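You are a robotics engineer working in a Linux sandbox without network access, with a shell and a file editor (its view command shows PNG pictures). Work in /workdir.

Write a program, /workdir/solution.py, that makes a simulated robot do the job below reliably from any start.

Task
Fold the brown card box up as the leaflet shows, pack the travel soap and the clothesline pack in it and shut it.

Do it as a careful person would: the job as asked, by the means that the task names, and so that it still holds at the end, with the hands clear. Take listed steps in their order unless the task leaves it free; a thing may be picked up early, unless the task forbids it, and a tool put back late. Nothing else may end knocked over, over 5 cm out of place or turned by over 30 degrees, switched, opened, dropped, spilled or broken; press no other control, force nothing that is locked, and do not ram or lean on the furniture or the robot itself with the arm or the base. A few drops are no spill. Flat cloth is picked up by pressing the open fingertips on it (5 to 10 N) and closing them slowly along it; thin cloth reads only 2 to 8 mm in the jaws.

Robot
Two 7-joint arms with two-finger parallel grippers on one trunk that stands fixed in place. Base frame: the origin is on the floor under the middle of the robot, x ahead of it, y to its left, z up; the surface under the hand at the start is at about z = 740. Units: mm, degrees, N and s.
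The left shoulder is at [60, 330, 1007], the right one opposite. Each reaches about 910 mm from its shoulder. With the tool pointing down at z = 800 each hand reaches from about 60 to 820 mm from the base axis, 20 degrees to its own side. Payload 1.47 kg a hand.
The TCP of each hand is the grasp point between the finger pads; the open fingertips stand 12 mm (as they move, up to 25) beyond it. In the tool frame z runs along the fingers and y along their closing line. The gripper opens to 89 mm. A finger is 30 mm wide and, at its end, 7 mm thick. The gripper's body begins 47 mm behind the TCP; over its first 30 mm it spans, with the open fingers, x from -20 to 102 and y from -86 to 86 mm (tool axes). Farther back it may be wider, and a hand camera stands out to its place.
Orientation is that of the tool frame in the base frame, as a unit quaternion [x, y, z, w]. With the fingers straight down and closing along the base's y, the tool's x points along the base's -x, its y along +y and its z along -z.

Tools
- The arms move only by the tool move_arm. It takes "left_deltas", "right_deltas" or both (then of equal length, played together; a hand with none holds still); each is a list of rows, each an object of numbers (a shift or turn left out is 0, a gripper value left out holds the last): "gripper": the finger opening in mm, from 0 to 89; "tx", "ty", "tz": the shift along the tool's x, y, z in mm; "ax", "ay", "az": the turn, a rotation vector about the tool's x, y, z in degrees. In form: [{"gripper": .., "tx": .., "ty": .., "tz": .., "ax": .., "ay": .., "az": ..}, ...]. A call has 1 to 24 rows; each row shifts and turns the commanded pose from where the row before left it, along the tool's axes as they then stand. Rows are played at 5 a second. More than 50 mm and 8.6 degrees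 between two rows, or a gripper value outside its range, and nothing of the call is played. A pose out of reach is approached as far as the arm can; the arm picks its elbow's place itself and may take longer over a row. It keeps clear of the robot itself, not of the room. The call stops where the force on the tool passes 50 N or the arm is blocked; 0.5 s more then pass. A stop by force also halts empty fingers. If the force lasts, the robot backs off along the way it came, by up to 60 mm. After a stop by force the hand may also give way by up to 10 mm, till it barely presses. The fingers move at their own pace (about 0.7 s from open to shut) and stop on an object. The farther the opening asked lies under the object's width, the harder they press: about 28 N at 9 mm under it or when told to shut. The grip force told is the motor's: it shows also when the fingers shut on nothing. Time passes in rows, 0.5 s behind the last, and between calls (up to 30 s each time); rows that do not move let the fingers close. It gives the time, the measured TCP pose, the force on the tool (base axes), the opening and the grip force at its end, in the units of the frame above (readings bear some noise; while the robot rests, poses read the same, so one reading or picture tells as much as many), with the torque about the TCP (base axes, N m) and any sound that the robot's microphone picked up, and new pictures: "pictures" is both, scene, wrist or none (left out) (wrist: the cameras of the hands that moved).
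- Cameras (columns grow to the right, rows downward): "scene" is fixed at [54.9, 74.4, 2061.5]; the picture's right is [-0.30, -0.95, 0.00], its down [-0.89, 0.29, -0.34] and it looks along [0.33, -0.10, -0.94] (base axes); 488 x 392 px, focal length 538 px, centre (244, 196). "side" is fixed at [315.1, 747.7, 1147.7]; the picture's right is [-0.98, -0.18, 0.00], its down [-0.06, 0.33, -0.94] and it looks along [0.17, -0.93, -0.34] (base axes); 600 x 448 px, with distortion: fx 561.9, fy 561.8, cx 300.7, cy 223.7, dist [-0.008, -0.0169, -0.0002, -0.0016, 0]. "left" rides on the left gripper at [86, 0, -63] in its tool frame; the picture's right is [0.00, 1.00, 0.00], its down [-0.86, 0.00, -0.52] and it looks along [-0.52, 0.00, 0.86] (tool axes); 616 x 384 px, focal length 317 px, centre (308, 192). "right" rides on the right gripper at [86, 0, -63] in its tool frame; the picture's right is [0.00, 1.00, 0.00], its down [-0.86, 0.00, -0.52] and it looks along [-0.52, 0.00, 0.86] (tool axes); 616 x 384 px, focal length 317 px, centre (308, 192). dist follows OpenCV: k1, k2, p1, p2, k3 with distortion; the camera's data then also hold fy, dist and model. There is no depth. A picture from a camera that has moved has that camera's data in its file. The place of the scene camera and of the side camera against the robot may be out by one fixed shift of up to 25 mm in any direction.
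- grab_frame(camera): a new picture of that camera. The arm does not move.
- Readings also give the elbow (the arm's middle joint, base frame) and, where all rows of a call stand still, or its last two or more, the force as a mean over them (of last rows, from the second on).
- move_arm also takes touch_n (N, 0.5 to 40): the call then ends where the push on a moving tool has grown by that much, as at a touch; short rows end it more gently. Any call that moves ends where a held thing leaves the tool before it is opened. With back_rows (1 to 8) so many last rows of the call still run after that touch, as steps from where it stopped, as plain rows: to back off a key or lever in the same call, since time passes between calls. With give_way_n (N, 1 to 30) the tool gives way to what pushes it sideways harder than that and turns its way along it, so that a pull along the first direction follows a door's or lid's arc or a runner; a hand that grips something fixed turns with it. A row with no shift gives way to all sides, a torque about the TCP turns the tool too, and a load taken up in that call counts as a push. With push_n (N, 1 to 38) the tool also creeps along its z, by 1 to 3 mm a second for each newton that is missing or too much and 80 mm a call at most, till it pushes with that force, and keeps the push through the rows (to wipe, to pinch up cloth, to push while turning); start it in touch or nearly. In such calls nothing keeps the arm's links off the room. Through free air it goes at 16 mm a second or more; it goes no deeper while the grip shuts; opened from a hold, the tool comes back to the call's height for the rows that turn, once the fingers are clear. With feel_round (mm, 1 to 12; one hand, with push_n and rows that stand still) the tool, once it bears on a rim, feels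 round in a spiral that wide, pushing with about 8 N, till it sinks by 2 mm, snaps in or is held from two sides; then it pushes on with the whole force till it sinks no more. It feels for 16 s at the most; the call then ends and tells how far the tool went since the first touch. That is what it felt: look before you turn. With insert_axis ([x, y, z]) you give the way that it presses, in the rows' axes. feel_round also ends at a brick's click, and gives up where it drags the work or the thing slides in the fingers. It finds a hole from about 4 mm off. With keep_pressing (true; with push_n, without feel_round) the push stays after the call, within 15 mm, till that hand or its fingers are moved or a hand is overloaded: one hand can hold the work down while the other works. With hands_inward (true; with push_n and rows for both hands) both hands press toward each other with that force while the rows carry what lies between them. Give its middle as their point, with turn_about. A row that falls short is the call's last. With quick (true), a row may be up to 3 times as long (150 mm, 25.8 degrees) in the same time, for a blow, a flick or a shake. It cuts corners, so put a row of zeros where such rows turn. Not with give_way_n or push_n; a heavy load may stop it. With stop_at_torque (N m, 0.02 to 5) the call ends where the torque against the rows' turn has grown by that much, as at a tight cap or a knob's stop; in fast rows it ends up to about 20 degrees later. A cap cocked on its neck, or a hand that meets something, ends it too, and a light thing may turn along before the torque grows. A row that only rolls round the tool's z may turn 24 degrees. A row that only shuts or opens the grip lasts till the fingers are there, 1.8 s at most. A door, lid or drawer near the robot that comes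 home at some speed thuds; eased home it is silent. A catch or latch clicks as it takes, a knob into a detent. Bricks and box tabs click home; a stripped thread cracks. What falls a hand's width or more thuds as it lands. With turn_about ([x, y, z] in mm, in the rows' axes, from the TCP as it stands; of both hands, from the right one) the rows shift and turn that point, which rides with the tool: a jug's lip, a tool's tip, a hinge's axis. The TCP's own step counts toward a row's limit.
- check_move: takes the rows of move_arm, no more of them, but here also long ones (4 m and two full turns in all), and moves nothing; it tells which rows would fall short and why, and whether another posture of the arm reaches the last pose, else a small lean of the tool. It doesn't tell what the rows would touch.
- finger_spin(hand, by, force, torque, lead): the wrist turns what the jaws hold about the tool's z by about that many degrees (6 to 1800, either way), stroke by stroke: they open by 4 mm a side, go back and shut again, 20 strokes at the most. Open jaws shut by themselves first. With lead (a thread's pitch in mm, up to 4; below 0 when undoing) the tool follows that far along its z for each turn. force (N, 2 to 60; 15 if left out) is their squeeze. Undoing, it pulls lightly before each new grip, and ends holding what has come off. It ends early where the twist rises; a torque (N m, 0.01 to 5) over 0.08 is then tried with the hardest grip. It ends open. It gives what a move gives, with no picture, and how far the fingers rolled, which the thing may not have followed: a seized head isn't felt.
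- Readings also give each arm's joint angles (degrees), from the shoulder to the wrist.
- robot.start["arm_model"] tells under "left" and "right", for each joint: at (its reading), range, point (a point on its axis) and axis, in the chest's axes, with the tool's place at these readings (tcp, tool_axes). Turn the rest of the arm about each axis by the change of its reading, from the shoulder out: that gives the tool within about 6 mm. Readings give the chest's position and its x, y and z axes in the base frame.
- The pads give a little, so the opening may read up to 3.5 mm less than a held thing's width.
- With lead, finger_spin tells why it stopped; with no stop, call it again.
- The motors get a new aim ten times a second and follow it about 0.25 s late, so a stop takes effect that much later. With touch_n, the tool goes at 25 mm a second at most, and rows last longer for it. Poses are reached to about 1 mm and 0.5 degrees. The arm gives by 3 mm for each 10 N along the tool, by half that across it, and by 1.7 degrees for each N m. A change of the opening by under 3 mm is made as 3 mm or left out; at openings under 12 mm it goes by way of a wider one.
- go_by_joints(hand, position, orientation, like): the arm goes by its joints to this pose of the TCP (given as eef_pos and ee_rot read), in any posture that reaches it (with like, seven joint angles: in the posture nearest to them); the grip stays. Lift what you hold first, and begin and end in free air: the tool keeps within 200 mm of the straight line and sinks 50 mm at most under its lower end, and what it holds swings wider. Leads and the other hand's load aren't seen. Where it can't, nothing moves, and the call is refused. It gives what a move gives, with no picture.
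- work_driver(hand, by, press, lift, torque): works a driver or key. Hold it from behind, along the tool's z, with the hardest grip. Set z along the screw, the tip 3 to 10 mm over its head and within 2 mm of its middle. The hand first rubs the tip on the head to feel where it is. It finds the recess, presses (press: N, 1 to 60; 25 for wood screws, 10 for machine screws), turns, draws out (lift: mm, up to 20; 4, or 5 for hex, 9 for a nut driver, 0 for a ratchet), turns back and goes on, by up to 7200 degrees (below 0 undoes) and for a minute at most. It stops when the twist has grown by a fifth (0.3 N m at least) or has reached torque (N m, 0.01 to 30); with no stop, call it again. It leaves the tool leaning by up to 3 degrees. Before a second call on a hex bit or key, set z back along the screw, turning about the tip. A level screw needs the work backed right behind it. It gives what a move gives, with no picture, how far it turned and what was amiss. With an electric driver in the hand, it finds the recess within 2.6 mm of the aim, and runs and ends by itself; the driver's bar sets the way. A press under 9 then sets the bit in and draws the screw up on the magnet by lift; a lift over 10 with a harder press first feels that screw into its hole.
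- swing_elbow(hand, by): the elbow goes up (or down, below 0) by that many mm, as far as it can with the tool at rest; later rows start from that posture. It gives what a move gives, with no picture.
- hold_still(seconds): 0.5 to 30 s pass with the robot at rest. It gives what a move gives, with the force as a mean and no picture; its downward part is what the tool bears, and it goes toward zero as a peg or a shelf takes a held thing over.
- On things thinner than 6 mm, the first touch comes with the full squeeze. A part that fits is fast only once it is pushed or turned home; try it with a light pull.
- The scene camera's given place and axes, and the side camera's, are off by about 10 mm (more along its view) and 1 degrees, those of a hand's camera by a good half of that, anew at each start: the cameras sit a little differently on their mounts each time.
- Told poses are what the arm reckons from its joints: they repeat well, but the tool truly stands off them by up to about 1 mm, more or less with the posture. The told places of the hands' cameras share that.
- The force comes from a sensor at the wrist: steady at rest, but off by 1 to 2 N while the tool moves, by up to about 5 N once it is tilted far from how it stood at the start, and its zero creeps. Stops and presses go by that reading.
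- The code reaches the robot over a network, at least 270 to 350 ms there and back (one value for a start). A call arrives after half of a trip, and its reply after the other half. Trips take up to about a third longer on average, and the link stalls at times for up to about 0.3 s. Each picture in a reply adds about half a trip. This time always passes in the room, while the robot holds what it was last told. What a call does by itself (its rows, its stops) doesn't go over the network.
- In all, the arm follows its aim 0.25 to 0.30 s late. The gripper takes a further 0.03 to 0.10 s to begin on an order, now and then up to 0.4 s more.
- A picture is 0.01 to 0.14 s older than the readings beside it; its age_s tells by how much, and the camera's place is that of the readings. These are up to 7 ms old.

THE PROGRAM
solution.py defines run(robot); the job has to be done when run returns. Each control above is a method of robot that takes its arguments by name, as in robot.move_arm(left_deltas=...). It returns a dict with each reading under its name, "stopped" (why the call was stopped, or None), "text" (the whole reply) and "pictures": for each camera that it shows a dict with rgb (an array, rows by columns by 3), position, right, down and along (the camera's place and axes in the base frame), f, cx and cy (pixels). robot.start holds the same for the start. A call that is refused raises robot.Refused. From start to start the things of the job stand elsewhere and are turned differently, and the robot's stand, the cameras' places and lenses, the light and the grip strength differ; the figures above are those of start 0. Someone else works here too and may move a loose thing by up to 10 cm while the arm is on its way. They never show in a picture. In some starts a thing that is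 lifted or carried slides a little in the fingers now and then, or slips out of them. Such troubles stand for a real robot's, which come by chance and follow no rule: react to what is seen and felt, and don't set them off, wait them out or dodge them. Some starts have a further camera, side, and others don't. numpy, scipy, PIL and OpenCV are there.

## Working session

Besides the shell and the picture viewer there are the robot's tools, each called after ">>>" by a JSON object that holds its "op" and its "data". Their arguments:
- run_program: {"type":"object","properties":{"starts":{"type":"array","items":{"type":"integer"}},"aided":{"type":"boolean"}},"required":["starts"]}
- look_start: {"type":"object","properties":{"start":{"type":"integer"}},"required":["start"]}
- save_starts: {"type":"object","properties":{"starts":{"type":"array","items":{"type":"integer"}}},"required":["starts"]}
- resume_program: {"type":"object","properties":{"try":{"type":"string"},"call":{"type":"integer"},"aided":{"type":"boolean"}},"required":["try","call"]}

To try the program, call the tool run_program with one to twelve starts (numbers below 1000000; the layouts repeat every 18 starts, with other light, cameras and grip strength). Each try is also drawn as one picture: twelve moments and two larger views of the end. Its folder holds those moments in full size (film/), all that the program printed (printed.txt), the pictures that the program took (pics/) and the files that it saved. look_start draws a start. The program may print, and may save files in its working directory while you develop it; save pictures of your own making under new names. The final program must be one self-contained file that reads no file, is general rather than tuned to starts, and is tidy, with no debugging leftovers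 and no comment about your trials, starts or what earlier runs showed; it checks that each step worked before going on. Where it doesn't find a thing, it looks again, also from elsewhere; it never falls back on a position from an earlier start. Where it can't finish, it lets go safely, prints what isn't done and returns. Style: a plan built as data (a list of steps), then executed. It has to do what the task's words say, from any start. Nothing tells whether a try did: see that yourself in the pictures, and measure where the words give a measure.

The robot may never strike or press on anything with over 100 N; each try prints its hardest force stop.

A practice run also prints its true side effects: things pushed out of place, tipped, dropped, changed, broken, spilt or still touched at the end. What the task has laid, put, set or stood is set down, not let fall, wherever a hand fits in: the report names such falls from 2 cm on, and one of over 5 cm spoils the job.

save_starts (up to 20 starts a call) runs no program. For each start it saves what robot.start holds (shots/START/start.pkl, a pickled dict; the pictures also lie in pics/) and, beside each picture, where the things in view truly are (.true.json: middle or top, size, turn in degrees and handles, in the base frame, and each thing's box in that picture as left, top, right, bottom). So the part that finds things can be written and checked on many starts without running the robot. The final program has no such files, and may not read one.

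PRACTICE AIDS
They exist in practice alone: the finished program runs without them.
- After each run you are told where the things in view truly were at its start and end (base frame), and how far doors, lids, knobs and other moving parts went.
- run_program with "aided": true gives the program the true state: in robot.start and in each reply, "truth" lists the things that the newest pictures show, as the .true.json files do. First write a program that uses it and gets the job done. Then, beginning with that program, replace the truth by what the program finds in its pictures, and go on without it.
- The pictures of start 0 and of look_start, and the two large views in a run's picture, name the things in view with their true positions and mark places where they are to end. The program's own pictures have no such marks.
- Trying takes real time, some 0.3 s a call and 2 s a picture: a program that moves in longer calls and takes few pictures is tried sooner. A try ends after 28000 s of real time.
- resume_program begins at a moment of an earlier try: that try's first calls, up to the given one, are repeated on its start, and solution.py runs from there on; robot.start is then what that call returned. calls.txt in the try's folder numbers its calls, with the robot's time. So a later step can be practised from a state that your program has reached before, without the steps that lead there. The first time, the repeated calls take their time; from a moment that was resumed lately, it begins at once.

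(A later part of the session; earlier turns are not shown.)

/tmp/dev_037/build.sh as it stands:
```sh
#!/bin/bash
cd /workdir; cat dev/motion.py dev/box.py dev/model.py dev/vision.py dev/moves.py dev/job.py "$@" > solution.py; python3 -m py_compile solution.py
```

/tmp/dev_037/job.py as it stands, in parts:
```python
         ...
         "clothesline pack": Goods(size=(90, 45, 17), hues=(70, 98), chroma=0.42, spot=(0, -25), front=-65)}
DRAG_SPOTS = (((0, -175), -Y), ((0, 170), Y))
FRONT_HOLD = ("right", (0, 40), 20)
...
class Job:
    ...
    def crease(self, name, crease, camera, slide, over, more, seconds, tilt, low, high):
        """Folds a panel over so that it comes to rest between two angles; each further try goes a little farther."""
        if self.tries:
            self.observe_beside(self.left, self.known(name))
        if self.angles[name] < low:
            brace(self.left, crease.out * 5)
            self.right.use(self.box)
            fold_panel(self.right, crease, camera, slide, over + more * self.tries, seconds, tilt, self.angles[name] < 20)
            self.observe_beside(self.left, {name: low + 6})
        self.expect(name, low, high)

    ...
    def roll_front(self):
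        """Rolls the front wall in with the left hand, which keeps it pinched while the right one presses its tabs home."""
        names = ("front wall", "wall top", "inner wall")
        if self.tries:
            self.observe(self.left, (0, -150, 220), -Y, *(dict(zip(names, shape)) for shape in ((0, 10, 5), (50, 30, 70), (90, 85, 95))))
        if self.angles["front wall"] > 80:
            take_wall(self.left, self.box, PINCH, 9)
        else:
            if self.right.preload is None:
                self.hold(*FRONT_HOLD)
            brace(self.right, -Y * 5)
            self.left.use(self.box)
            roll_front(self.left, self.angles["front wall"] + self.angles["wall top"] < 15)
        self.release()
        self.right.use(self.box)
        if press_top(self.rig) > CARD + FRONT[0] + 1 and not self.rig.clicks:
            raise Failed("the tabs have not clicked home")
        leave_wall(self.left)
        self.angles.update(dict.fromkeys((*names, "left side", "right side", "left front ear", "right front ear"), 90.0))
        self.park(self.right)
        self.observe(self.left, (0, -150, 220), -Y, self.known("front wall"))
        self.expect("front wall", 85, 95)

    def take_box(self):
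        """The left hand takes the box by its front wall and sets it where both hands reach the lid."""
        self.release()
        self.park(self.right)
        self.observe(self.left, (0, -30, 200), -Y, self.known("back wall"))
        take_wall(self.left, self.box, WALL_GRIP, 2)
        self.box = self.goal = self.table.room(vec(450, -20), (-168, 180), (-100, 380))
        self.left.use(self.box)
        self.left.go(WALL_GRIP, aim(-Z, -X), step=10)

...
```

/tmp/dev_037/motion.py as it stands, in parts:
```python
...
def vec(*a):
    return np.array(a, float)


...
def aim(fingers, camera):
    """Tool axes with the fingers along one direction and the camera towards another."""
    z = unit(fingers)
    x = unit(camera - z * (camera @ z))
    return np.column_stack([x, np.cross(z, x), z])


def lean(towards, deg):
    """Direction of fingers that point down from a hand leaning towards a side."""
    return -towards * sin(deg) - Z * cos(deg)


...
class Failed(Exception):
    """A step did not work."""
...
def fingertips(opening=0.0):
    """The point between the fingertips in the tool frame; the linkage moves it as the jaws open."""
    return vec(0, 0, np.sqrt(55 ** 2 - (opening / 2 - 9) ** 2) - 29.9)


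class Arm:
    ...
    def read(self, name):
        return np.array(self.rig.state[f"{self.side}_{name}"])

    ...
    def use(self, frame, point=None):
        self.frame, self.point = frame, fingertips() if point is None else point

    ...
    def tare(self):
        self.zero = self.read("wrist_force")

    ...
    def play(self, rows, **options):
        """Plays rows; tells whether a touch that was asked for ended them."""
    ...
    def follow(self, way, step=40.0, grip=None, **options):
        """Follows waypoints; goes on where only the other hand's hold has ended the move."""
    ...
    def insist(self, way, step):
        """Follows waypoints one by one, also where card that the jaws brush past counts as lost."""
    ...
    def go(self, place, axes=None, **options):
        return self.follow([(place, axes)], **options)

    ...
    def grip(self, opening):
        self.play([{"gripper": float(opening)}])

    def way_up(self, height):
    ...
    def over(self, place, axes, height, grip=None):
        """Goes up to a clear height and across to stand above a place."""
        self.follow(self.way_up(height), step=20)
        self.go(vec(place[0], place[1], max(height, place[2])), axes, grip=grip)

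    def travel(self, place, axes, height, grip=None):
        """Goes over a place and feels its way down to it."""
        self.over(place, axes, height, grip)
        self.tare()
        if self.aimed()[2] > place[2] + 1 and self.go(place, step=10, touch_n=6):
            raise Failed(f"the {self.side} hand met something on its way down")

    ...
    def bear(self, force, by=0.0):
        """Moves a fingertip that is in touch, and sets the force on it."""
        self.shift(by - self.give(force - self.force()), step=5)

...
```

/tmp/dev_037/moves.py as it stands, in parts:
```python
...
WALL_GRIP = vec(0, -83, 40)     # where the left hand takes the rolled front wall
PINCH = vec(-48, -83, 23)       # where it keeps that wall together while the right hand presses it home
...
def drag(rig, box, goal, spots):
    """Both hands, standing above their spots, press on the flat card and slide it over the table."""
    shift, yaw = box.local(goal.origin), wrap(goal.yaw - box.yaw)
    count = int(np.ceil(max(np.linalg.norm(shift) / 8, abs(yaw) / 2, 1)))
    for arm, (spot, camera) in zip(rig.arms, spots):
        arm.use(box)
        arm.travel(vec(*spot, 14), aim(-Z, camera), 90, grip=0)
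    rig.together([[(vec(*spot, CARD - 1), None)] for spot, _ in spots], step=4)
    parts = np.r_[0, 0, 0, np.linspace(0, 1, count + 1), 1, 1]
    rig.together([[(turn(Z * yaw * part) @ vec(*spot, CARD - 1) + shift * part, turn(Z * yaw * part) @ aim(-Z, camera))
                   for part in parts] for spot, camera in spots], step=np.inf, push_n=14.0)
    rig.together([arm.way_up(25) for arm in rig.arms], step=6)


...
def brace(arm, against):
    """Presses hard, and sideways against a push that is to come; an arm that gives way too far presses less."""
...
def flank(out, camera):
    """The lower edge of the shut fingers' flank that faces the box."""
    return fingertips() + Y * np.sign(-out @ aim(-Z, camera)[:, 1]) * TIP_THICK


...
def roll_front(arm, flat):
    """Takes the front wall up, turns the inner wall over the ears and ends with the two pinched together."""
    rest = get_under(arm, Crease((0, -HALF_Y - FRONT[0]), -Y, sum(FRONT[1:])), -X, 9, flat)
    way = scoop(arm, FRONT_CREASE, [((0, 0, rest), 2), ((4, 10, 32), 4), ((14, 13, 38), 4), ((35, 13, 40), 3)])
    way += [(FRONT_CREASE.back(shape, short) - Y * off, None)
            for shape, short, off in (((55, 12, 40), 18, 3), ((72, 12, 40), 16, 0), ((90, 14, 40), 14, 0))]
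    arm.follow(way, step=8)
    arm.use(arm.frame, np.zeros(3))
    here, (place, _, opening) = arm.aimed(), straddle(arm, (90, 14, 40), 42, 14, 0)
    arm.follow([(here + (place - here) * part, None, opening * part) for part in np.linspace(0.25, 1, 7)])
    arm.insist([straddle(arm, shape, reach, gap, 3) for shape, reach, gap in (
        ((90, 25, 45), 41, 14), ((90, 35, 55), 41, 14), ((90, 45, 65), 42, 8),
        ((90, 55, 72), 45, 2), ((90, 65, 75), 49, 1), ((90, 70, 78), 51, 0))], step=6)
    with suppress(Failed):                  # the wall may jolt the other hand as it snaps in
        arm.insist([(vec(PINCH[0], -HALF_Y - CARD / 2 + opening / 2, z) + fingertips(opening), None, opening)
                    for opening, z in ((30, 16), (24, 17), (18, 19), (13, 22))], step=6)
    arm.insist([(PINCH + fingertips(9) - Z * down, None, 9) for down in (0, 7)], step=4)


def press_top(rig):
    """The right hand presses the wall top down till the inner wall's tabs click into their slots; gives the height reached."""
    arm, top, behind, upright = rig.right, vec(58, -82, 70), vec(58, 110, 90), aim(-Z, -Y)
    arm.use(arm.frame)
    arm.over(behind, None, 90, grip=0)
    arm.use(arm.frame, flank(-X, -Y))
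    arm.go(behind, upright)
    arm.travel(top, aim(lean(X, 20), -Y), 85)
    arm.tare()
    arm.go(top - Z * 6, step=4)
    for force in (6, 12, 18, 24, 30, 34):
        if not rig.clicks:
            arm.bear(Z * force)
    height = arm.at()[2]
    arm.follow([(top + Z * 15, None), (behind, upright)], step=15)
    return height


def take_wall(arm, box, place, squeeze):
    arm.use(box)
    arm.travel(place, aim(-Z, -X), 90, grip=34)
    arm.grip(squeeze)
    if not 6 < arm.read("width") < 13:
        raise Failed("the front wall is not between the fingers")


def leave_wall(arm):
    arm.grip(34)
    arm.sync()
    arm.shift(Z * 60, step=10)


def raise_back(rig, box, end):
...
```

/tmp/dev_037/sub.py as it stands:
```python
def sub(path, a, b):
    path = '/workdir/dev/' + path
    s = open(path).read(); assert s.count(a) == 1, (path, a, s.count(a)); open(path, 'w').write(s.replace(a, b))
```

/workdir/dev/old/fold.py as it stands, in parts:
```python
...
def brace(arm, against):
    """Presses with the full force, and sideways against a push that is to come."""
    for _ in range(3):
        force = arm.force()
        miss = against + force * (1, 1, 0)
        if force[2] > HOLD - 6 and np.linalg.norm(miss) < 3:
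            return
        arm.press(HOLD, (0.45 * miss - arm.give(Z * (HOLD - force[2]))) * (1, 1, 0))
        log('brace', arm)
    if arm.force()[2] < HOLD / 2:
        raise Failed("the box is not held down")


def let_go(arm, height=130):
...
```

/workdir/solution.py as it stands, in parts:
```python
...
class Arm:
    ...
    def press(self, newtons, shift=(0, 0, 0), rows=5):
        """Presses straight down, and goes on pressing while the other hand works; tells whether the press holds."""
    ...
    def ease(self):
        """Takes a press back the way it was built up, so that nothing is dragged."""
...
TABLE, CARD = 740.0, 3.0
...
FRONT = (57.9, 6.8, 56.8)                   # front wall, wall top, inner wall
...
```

```bash
cd /workdir && for r in 033_start11 033_start13 033_start2 033_start9 033_start15 034_start33 034_start26 034_start34 034_start28 035_start40 035_start46; do echo "== $r"; grep -v "stops so far" runs/$r/trace.txt | awk '/^# ## roll/{on=1} /^# ## fold the back/{on=0} on' | grep -E "I=(8[5-9]|9[0-9]|1[0-9][0-9])|click|##" | head -12 | sed -E 's/ +/ /g; s/\[ /[/g; s/ \]/]/g; s/R=.*lf=[0-9]+//; s/q4=[0-9]+ q7=-?[0-9]+//; s/ box.*//; s/ d\[[^]]*\]//; s/H\[[^]]*\]//' | cut -c1-110; done
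```

```text
== 033_start11
# ## roll the front wall over the ears | call 150 t 388 | 
177 move l [-2. -80.2 44.2] F[-2.6 1.3 -0.6] w18.0   F=89 T=80 I=88
178 move l [-1.6 -82.9 45.1] F[-4. 0.8 -0.3] w11.5   F=90 T=70 I=107
179 move l [-1.3 -84. 45.] F[-3.4 2.4 0.] w9.6   F=90 T=71 I=109
180 move l [-1.2 -84. 45.] F[1.8 -3.5 8.5] w9.6   F=90 T=71 I=109
181 move l [-0.8 -84.1 45.2] F[-0.1 -0.4 -0.2] w30.5   F=90 T=76 I=103
182 move l [-1.1 -84.6 111.2] F[0.1 -0.3 0.4] w30.5   F=90 T=77 I=102
# ## press the inner wall's tabs home | call 182 t 449 |  F=90 T=77 I=102
183 move l [40. -81.2 84.4] F[-0.3 -0.4 -0.3] w0.0   F=90 T=77 I=102
184 move ['touch_n'] l [39.7 -81.4 69.4] F[0.3 0.3 0.6] w0.0   F=90 T=77 I=102
185 move l [39.8 -80.8 62.1] F[-0.2 -0.1 0.2] w0.0   F=90 T=78 I=101
186 move l [40. -81.1 61.7] F[-0.3 0.9 3.] w0.0   F=90 T=80 I=99
== 033_start13
# ## roll the front wall over the ears | call 147 t 393 | 
174 move l [2.5 -79.8 43.4] F[-0.7 3. -6.] w19.2   F=89 T=82 I=86
175 move l [2. -82.5 45.3] F[1.5 2.5 -8.7] w12.7   F=90 T=70 I=106
176 move l [1.3 -84.4 46.1] F[0.3 2.8 -8.8] w9.7   F=90 T=70 I=110
177 move l [1.1 -84.4 45.6] F[7.4 -1.8 5.] w9.7   F=90 T=70 I=110
178 move l [1.3 -84.5 46.] F[-0. 0.3 0.1] w29.5   F=90 T=76 I=103
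179 move l [1. -84.8 110.7] F[-0. 0.2 0.] w29.5   F=90 T=77 I=102
# ## press the inner wall's tabs home | call 179 t 455 |  F=90 T=77 I=102
180 move l [39.5 -82. 84.6] F[0.2 0.3 0.] w0.0   F=90 T=77 I=102
181 move ['touch_n'] l [40. -82. 69.9] F[-0.2 -0. 0.] w0.0   F=90 T=77 I=102
182 move l [39.5 -82. 62.9] F[0. -0.1 0.2] w0.0   F=90 T=79 I=100
183 move l [40.2 -82.3 61.9] F[-0.6 0.8 3.5] w0.0   F=90 T=81 I=99
== 033_start2
# ## roll the front wall over the ears | call 149 t 388 | 
176 move l [-0. -81.3 42.9] F[-2. 1.5 -7.3] w16.1   F=89 T=75 I=96
177 move l [0. -82.7 45.3] F[1.9 1.5 -9.1] w12.7   F=90 T=70 I=105
178 move l [-0.7 -84.7 45.4] F[0.4 3.3 -9.6] w9.3   F=90 T=70 I=110
179 move l [-0.6 -84.9 44.] F[5.5 -1.3 1.2] w9.3   F=90 T=70 I=110
180 move l [-0.3 -85. 44.4] F[0. 0.1 0.] w30.4   F=90 T=75 I=104
181 move l [-0.8 -85.8 110.] F[0.3 -0. -0.3] w30.4   F=90 T=76 I=103
# ## press the inner wall's tabs home | call 181 t 448 |  F=90 T=76 I=103
182 move l [40.1 -81.6 85.7] F[0.1 -0.4 0.1] w0.0   F=90 T=76 I=103
183 move ['touch_n'] l [40.8 -81.2 69.9] F[0.3 0.1 0.4] w0.0   F=90 T=76 I=103
184 move l [40.4 -80.7 63.] F[-0.2 0.2 -0.2] w0.0   F=90 T=77 I=102
185 move l [40.9 -81.4 62.1] F[-0.1 0.8 2.5] w0.0   F=90 T=80 I=99
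== 033_start9
# ## roll the front wall over the ears | call 148 t 380 | 
177 move l [-0.9 -81.2 48.9] F[-0.6 -0.7 0.5] w14.8   F=90 T=79 I=100
178 move l [-0.3 -82.2 48.2] F[-0.4 -2.2 1.7] w12.4   F=90 T=79 I=100
179 move l [-0.4 -83.7 48.2] F[-2. -0.3 -0.3] w10.4   F=90 T=80 I=100
180 move l [-0.4 -84.1 48.2] F[-4.3 3.7 -0.4] w9.6   F=90 T=81 I=100
# >> 180 heard: click, click
181 move l [-0.3 -84.2 48.2] F[2.2 -0.7 9.7] w9.6   F=90 T=81 I=100
182 move l [-0.4 -83.8 48.3] F[-0.3 0.4 0.] w29.6   F=90 T=81 I=98
183 move l [0.7 -86.3 110.4] F[-0.3 0.2 -0.2] w29.6   F=90 T=81 I=98
# ## press the inner wall's tabs home | call 183 t 442 |  F=90 T=81 I=98
184 move l [39. -81.1 85.5] F[-0. 0.2 0.] w0.0   F=90 T=81 I=98
185 move ['touch_n'] l [39.5 -80.9 69.9] F[-0. 0.1 -0.3] w0.0   F=90 T=81 I=98
== 033_start15
# ## roll the front wall over the ears | call 144 t 382 | 
173 move l [0.6 -80.6 43.1] F[-2.1 6.9 -5.7] w16.5   F=89 T=76 I=95
174 move l [0.9 -83.7 44.5] F[-0.6 5.5 -6.3] w10.6   F=90 T=69 I=109
175 move l [1.2 -84.4 44.7] F[-1.4 8.1 -7.2] w9.2   F=90 T=71 I=110
176 move l [1.2 -84.5 44.7] F[2.7 1.9 4.7] w9.2   F=90 T=70 I=110
177 move l [1. -84.6 44.8] F[0.4 0.2 -0.8] w30.4   F=90 T=76 I=103
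178 move l [-0. -86.4 109.9] F[0.4 0.5 -0.9] w30.4   F=90 T=77 I=102
# ## press the inner wall's tabs home | call 178 t 447 |  F=90 T=77 I=102
179 move l [40.6 -80.5 84.7] F[0. 0.1 -0.4] w0.0   F=90 T=77 I=102
180 move ['touch_n'] l [40.3 -80.5 70.] F[0.4 -0. -0.3] w0.0   F=90 T=77 I=102
181 move l [39.7 -81.1 63.5] F[0.1 -0.1 0.] w0.0   F=90 T=77 I=102
182 move l [40.9 -82.1 61.8] F[-0.4 0.6 2.4] w0.0   F=90 T=79 I=100
== 034_start33
# ## roll the front wall over the ears | call 148 t 382 | 
176 move l [-0.1 -81.3 44.4] F[-0.7 3.5 -5.2] w16.4   F=89 T=76 I=94
177 move l [-0.6 -83.6 49.1] F[-0.4 0.7 -4.5] w11.1   F=90 T=70 I=108
178 move l [-0.5 -84.8 49.] F[-1.5 3.2 -4.9] w9.7   F=90 T=70 I=110
179 move l [-0.5 -84.8 49.] F[2.3 -1.3 7.8] w9.7   F=90 T=71 I=110
180 move l [0. -84.3 47.5] F[0. 0. 0.2] w29.6   F=90 T=77 I=102
181 move l [-0.7 -85.6 110.4] F[-0. -0.1 0.1] w29.6   F=90 T=77 I=102
# ## press the inner wall's tabs home | call 181 t 447 |  F=90 T=77 I=102
182 move l [39.5 -81.4 85.9] F[0. 0.1 0.] w0.0   F=90 T=78 I=102
183 move ['touch_n'] l [40.2 -81.8 69.4] F[0.1 -0.3 0.3] w0.0   F=90 T=78 I=102
184 move l [40.3 -81.2 62.4] F[0. 0.4 0.] w0.0   F=90 T=78 I=102
185 move l [40.5 -81.8 61.5] F[-0.9 0.4 2.6] w0.0   F=90 T=80 I=99
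== 034_start26
# ## roll the front wall over the ears | call 151 t 396 | 
181 move l [0.4 -81.1 43.4] F[-1.7 4. -7.6] w17.6   F=89 T=78 I=90
182 move l [-0. -84.9 47.4] F[0.8 -2.2 -4.2] w9.6   F=90 T=78 I=102
183 move l [-0. -85.1 47.5] F[-0.5 2.9 -4.3] w9.6   F=90 T=79 I=102
184 move l [-0. -85.1 47.5] F[5.7 -1.5 8.9] w9.6   F=90 T=79 I=102
185 move l [0.1 -85. 47.9] F[-0.2 0.3 0.3] w29.6   F=90 T=79 I=100
186 move l [0.5 -86.1 111.3] F[0.1 0.2 0.3] w29.6   F=90 T=80 I=99
# ## press the inner wall's tabs home | call 186 t 464 |  F=90 T=80 I=99
187 move l [40. -81.1 84.1] F[-0.1 0.4 0.3] w0.0   F=90 T=80 I=99
188 move ['touch_n'] l [39.7 -80.2 69.8] F[0.3 -0.2 -0.1] w0.0   F=90 T=80 I=99
189 move l [40. -80.1 61.6] F[-0.1 0.1 0.1] w0.0   F=90 T=80 I=99
# >> 189 heard: click, click
== 034_start34
# ## roll the front wall over the ears | call 152 t 407 | 
181 move l [-0. -81.5 42.7] F[-0.5 2.6 -6.8] w16.4   F=89 T=76 I=95
182 move l [-1.2 -85. 48.2] F[-1.9 -2. 0.3] w9.6   F=90 T=81 I=99
# >> 182 heard: click, click
183 move l [-0.8 -85.1 48.] F[-2.7 -1.3 -2.6] w9.6   F=90 T=82 I=99
184 move l [0.3 -85.3 48.9] F[-1.5 2.5 -0.1] w9.6   F=90 T=82 I=98
185 move l [0.3 -85.3 48.9] F[5.5 -2. 13.6] w9.6   F=90 T=82 I=98
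186 move l [-0.1 -84.9 48.5] F[-0.5 -0.2 -0.1] w29.6   F=90 T=82 I=97
187 move l [-0.2 -85.6 111.2] F[0.1 0.2 0.4] w29.6   F=90 T=82 I=97
# ## press the inner wall's tabs home | call 187 t 477 |  F=90 T=82 I=97
188 move l [40.7 -81. 84.3] F[0. -0.3 0.] w0.0   F=90 T=82 I=97
189 move ['touch_n'] l [40.5 -81.1 69.3] F[-0.3 0.3 -0.2] w0.0   F=90 T=82 I=97
== 034_start28
== 035_start40
# ## roll the front wall over the ears | call 176 t 417 | 
198 move l [0.6 -67.4 54.2] F[0.4 0.6 6.3] w43.3    F=90 T=51 I=90
199 move l [0.2 -69.6 48.9] F[0.9 -2.2 8.9] w36.5    F=90 T=51 I=100
200 move l [1.9 -72.1 42.5] F[2.1 -0.6 1.7] w30.0    F=89 T=52 I=103
201 move l [1.4 -75. 42.3] F[1.5 1.4 -0.4] w23.9    F=89 T=53 I=108
202 move l [1.5 -77.4 42.5] F[0.6 2.3 -3.9] w18.2    F=90 T=54 I=113
203 move l [1.2 -80.2 47.7] F[-0.1 1.5 -1.5] w12.9    F=90 T=55 I=119
204 move l [1.1 -80.2 47.7] F[2.4 1.1 1.1] w12.9    F=90 T=55 I=119
205 move l [1. -81.5 47.4] F[2.1 3.4 0.] w10.6    F=90 T=56 I=120
206 move l [1. -82.7 46.8] F[-0.7 8.7 0.] w9.1    F=90 T=59 I=121
207 move l [1. -82.8 46.8] F[3.8 3.1 7.7] w9.1    F=90 T=59 I=120
208 move l [0.7 -82.4 47.6] F[-0. 1.4 1.4] w30.4    F=89 T=50 I=112
== 035_start46
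# ## roll the front wall over the ears | call 166 t 409 | 
193 move l [0. -76.2 41.8] F[-1.2 -0.7 0.1] w24.9    F=89 T=75 I=86
194 move l [0.1 -80.2 42.] F[-0.7 -2.6 -3.] w16.5    F=89 T=75 I=95
195 move l [0.7 -81.5 46.3] F[-0.9 -0.9 -1.9] w13.6    F=90 T=71 I=103
196 move l [0.7 -81.5 46.3] F[0.7 -0.5 -0.8] w13.6    F=90 T=71 I=103
197 move l [0.6 -83.1 46.2] F[1.6 0.4 -0.2] w10.3    F=90 T=69 I=109
198 move l [0.4 -83.7 46.5] F[-0.1 3.9 -0.1] w9.2    F=90 T=69 I=111
199 move l [0.3 -83.8 46.5] F[5.5 -2.1 9.4] w9.2    F=90 T=69 I=111
200 move l [0.1 -83.4 47.5] F[-0.8 0.9 1.6] w30.8    F=89 T=65 I=98
# ## press the inner wall's tabs home | call 201 t 474 |  F=51 T=43 I=64
# press the inner wall's tabs home: the tabs have not clicked home
# ## end | call 269 real 982 |  F=49 T=43 I=64
```

```bash
cd /workdir && cat > /tmp/e1.py <<'EOF'
exec(open('/workdir/dev/sub.py').read())
sub('moves.py', '''    arm.insist([(PINCH + fingertips(9) - Z * down, None, 9) for down in (0, 7)], step=4)
''', '''    arm.insist([(PINCH + fingertips(9) - Z * down, None, opening) for opening, down in ((9, 0), (4, 0), (4, 7))], step=4)
''')
s = open('/workdir/dev/moves.py').read()
a, b = s.index('def press_top(rig):'), s.index('def leave_wall')
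s = s[:a] + '''def press_top(rig):
    """The right hand presses the wall top down and the left one loosens its pinch, till the tabs click into their slots."""
    arm, top, behind, upright = rig.right, vec(58, -82, 70), vec(58, 110, 90), aim(-Z, -Y)
    arm.use(arm.frame)
    arm.over(behind, None, 90, grip=0)
    arm.use(arm.frame, flank(-X, -Y))
    arm.go(behind, upright)
    arm.travel(top, aim(lean(X, 28), -Y), 85)
    arm.tare()
    for attempt in range(3):
        if rig.clicks:
            break
        if attempt:
            rig.left.grip(2)
        arm.go(top - Z * 6, step=4)
        for force in (6, 12, 18, 24, 30, 32):
            if not rig.clicks:
                arm.bear(Z * force)
            if force == 12:
                rig.left.grip(16)
    arm.follow([(top + Z * 15, None), (behind, upright)], step=15)


def take_wall(arm, box, place):
    arm.use(box)
    arm.travel(place, aim(-Z, -X), 90, grip=34)
    arm.grip(2)
    if not 6 < arm.read("width") < 13:
        raise Failed("the front wall is not between the fingers")


''' + s[b:]
open('/workdir/dev/moves.py', 'w').write(s)
sub('moves.py', '''    for attempt in range(3):
        if rig.clicks:
            break
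        if attempt:
            rig.left.grip(2)
        arm.go(top - Z * 6, step=4)
        for force in (6, 12, 18, 24, 30, 32):
            if not rig.clicks:
                arm.bear(Z * force)
            if force == 12:
                rig.left.grip(16)
''', '''    for _ in range(3):
        arm.go(top - Z * 6, step=4)
        for opening, forces in ((2, (6, 12)), (16, (16, 22, 28, 32))):
            rig.left.grip(opening)
            for force in forces:
                if not rig.clicks:
                    arm.bear(Z * force)
        if rig.clicks:
            break
        rig.left.grip(2)
''')
sub('moves.py', 'np.linalg.norm(shift) / 8, abs(yaw) / 2, 1', 'np.linalg.norm(shift) / 5, abs(yaw) / 1.3, 1')
sub('motion.py', '''        self.play([{"gripper": float(opening)}])
''', '''        with suppress(Slipped):
            self.play([{"gripper": float(opening)}])
''')
sub('job.py', 'take_wall(self.left, self.box, PINCH, 9)', 'take_wall(self.left, self.box, PINCH)')
sub('job.py', 'take_wall(self.left, self.box, WALL_GRIP, 2)', 'take_wall(self.left, self.box, WALL_GRIP)')
sub('job.py', '''        self.right.use(self.box)
        if press_top(self.rig) > CARD + FRONT[0] + 1 and not self.rig.clicks:
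            raise Failed("the tabs have not clicked home")
''', '''        if not self.rig.clicks:
            self.right.use(self.box)
            press_top(self.rig)
        if not self.rig.clicks:
            raise Failed("the tabs have not clicked home")
''')
sub('job.py', '((0, 170), Y))', '((-40, 170), Y))')
EOF
python3 /tmp/e1.py && dev/build.sh dev/harness.py && python3 -c "import ast;ast.parse(open('solution.py').read())"; sed -n '/^def press_top/,/^def take_wall/p' dev/moves.py
```

```text
def press_top(rig):
    """The right hand presses the wall top down and the left one loosens its pinch, till the tabs click into their slots."""
    arm, top, behind, upright = rig.right, vec(58, -82, 70), vec(58, 110, 90), aim(-Z, -Y)
    arm.use(arm.frame)
    arm.over(behind, None, 90, grip=0)
    arm.use(arm.frame, flank(-X, -Y))
    arm.go(behind, upright)
    arm.travel(top, aim(lean(X, 28), -Y), 85)
    arm.tare()
    for _ in range(3):
        arm.go(top - Z * 6, step=4)
        for opening, forces in ((2, (6, 12)), (16, (16, 22, 28, 32))):
            rig.left.grip(opening)
            for force in forces:
                if not rig.clicks:
                    arm.bear(Z * force)
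        if rig.clicks:
            break
        rig.left.grip(2)
    arm.follow([(top + Z * 15, None), (behind, upright)], step=15)


def take_wall(arm, box, place):
```

```bash
cd /workdir && cat > /tmp/e1.py <<'EOF'
exec(open('/workdir/dev/sub.py').read())
sub('moves.py', '''        arm.go(top - Z * 6, step=4)
        for opening, forces in ((2, (6, 12)), (16, (16, 22, 28, 32))):
            rig.left.grip(opening)
            for force in forces:
                if not rig.clicks:
                    arm.bear(Z * force)
        if rig.clicks:
            break
        rig.left.grip(2)
    arm.follow([(top + Z * 15, None), (behind, upright)], step=15)
''', '''        rig.left.grip(2)
        arm.go(top - Z * 10, step=4)
        arm.press(14)
        rig.left.grip(16)
        if not rig.clicks:
            brace(arm, np.zeros(3))
        arm.ease()
        if rig.clicks:
            break
    arm.follow([(top + Z * 15, None), (behind, upright)], step=15)
''')
EOF
python3 /tmp/e1.py && dev/build.sh dev/harness.py && python3 -c "import ast;ast.parse(open('solution.py').read())"
```

```text
(no output)
```

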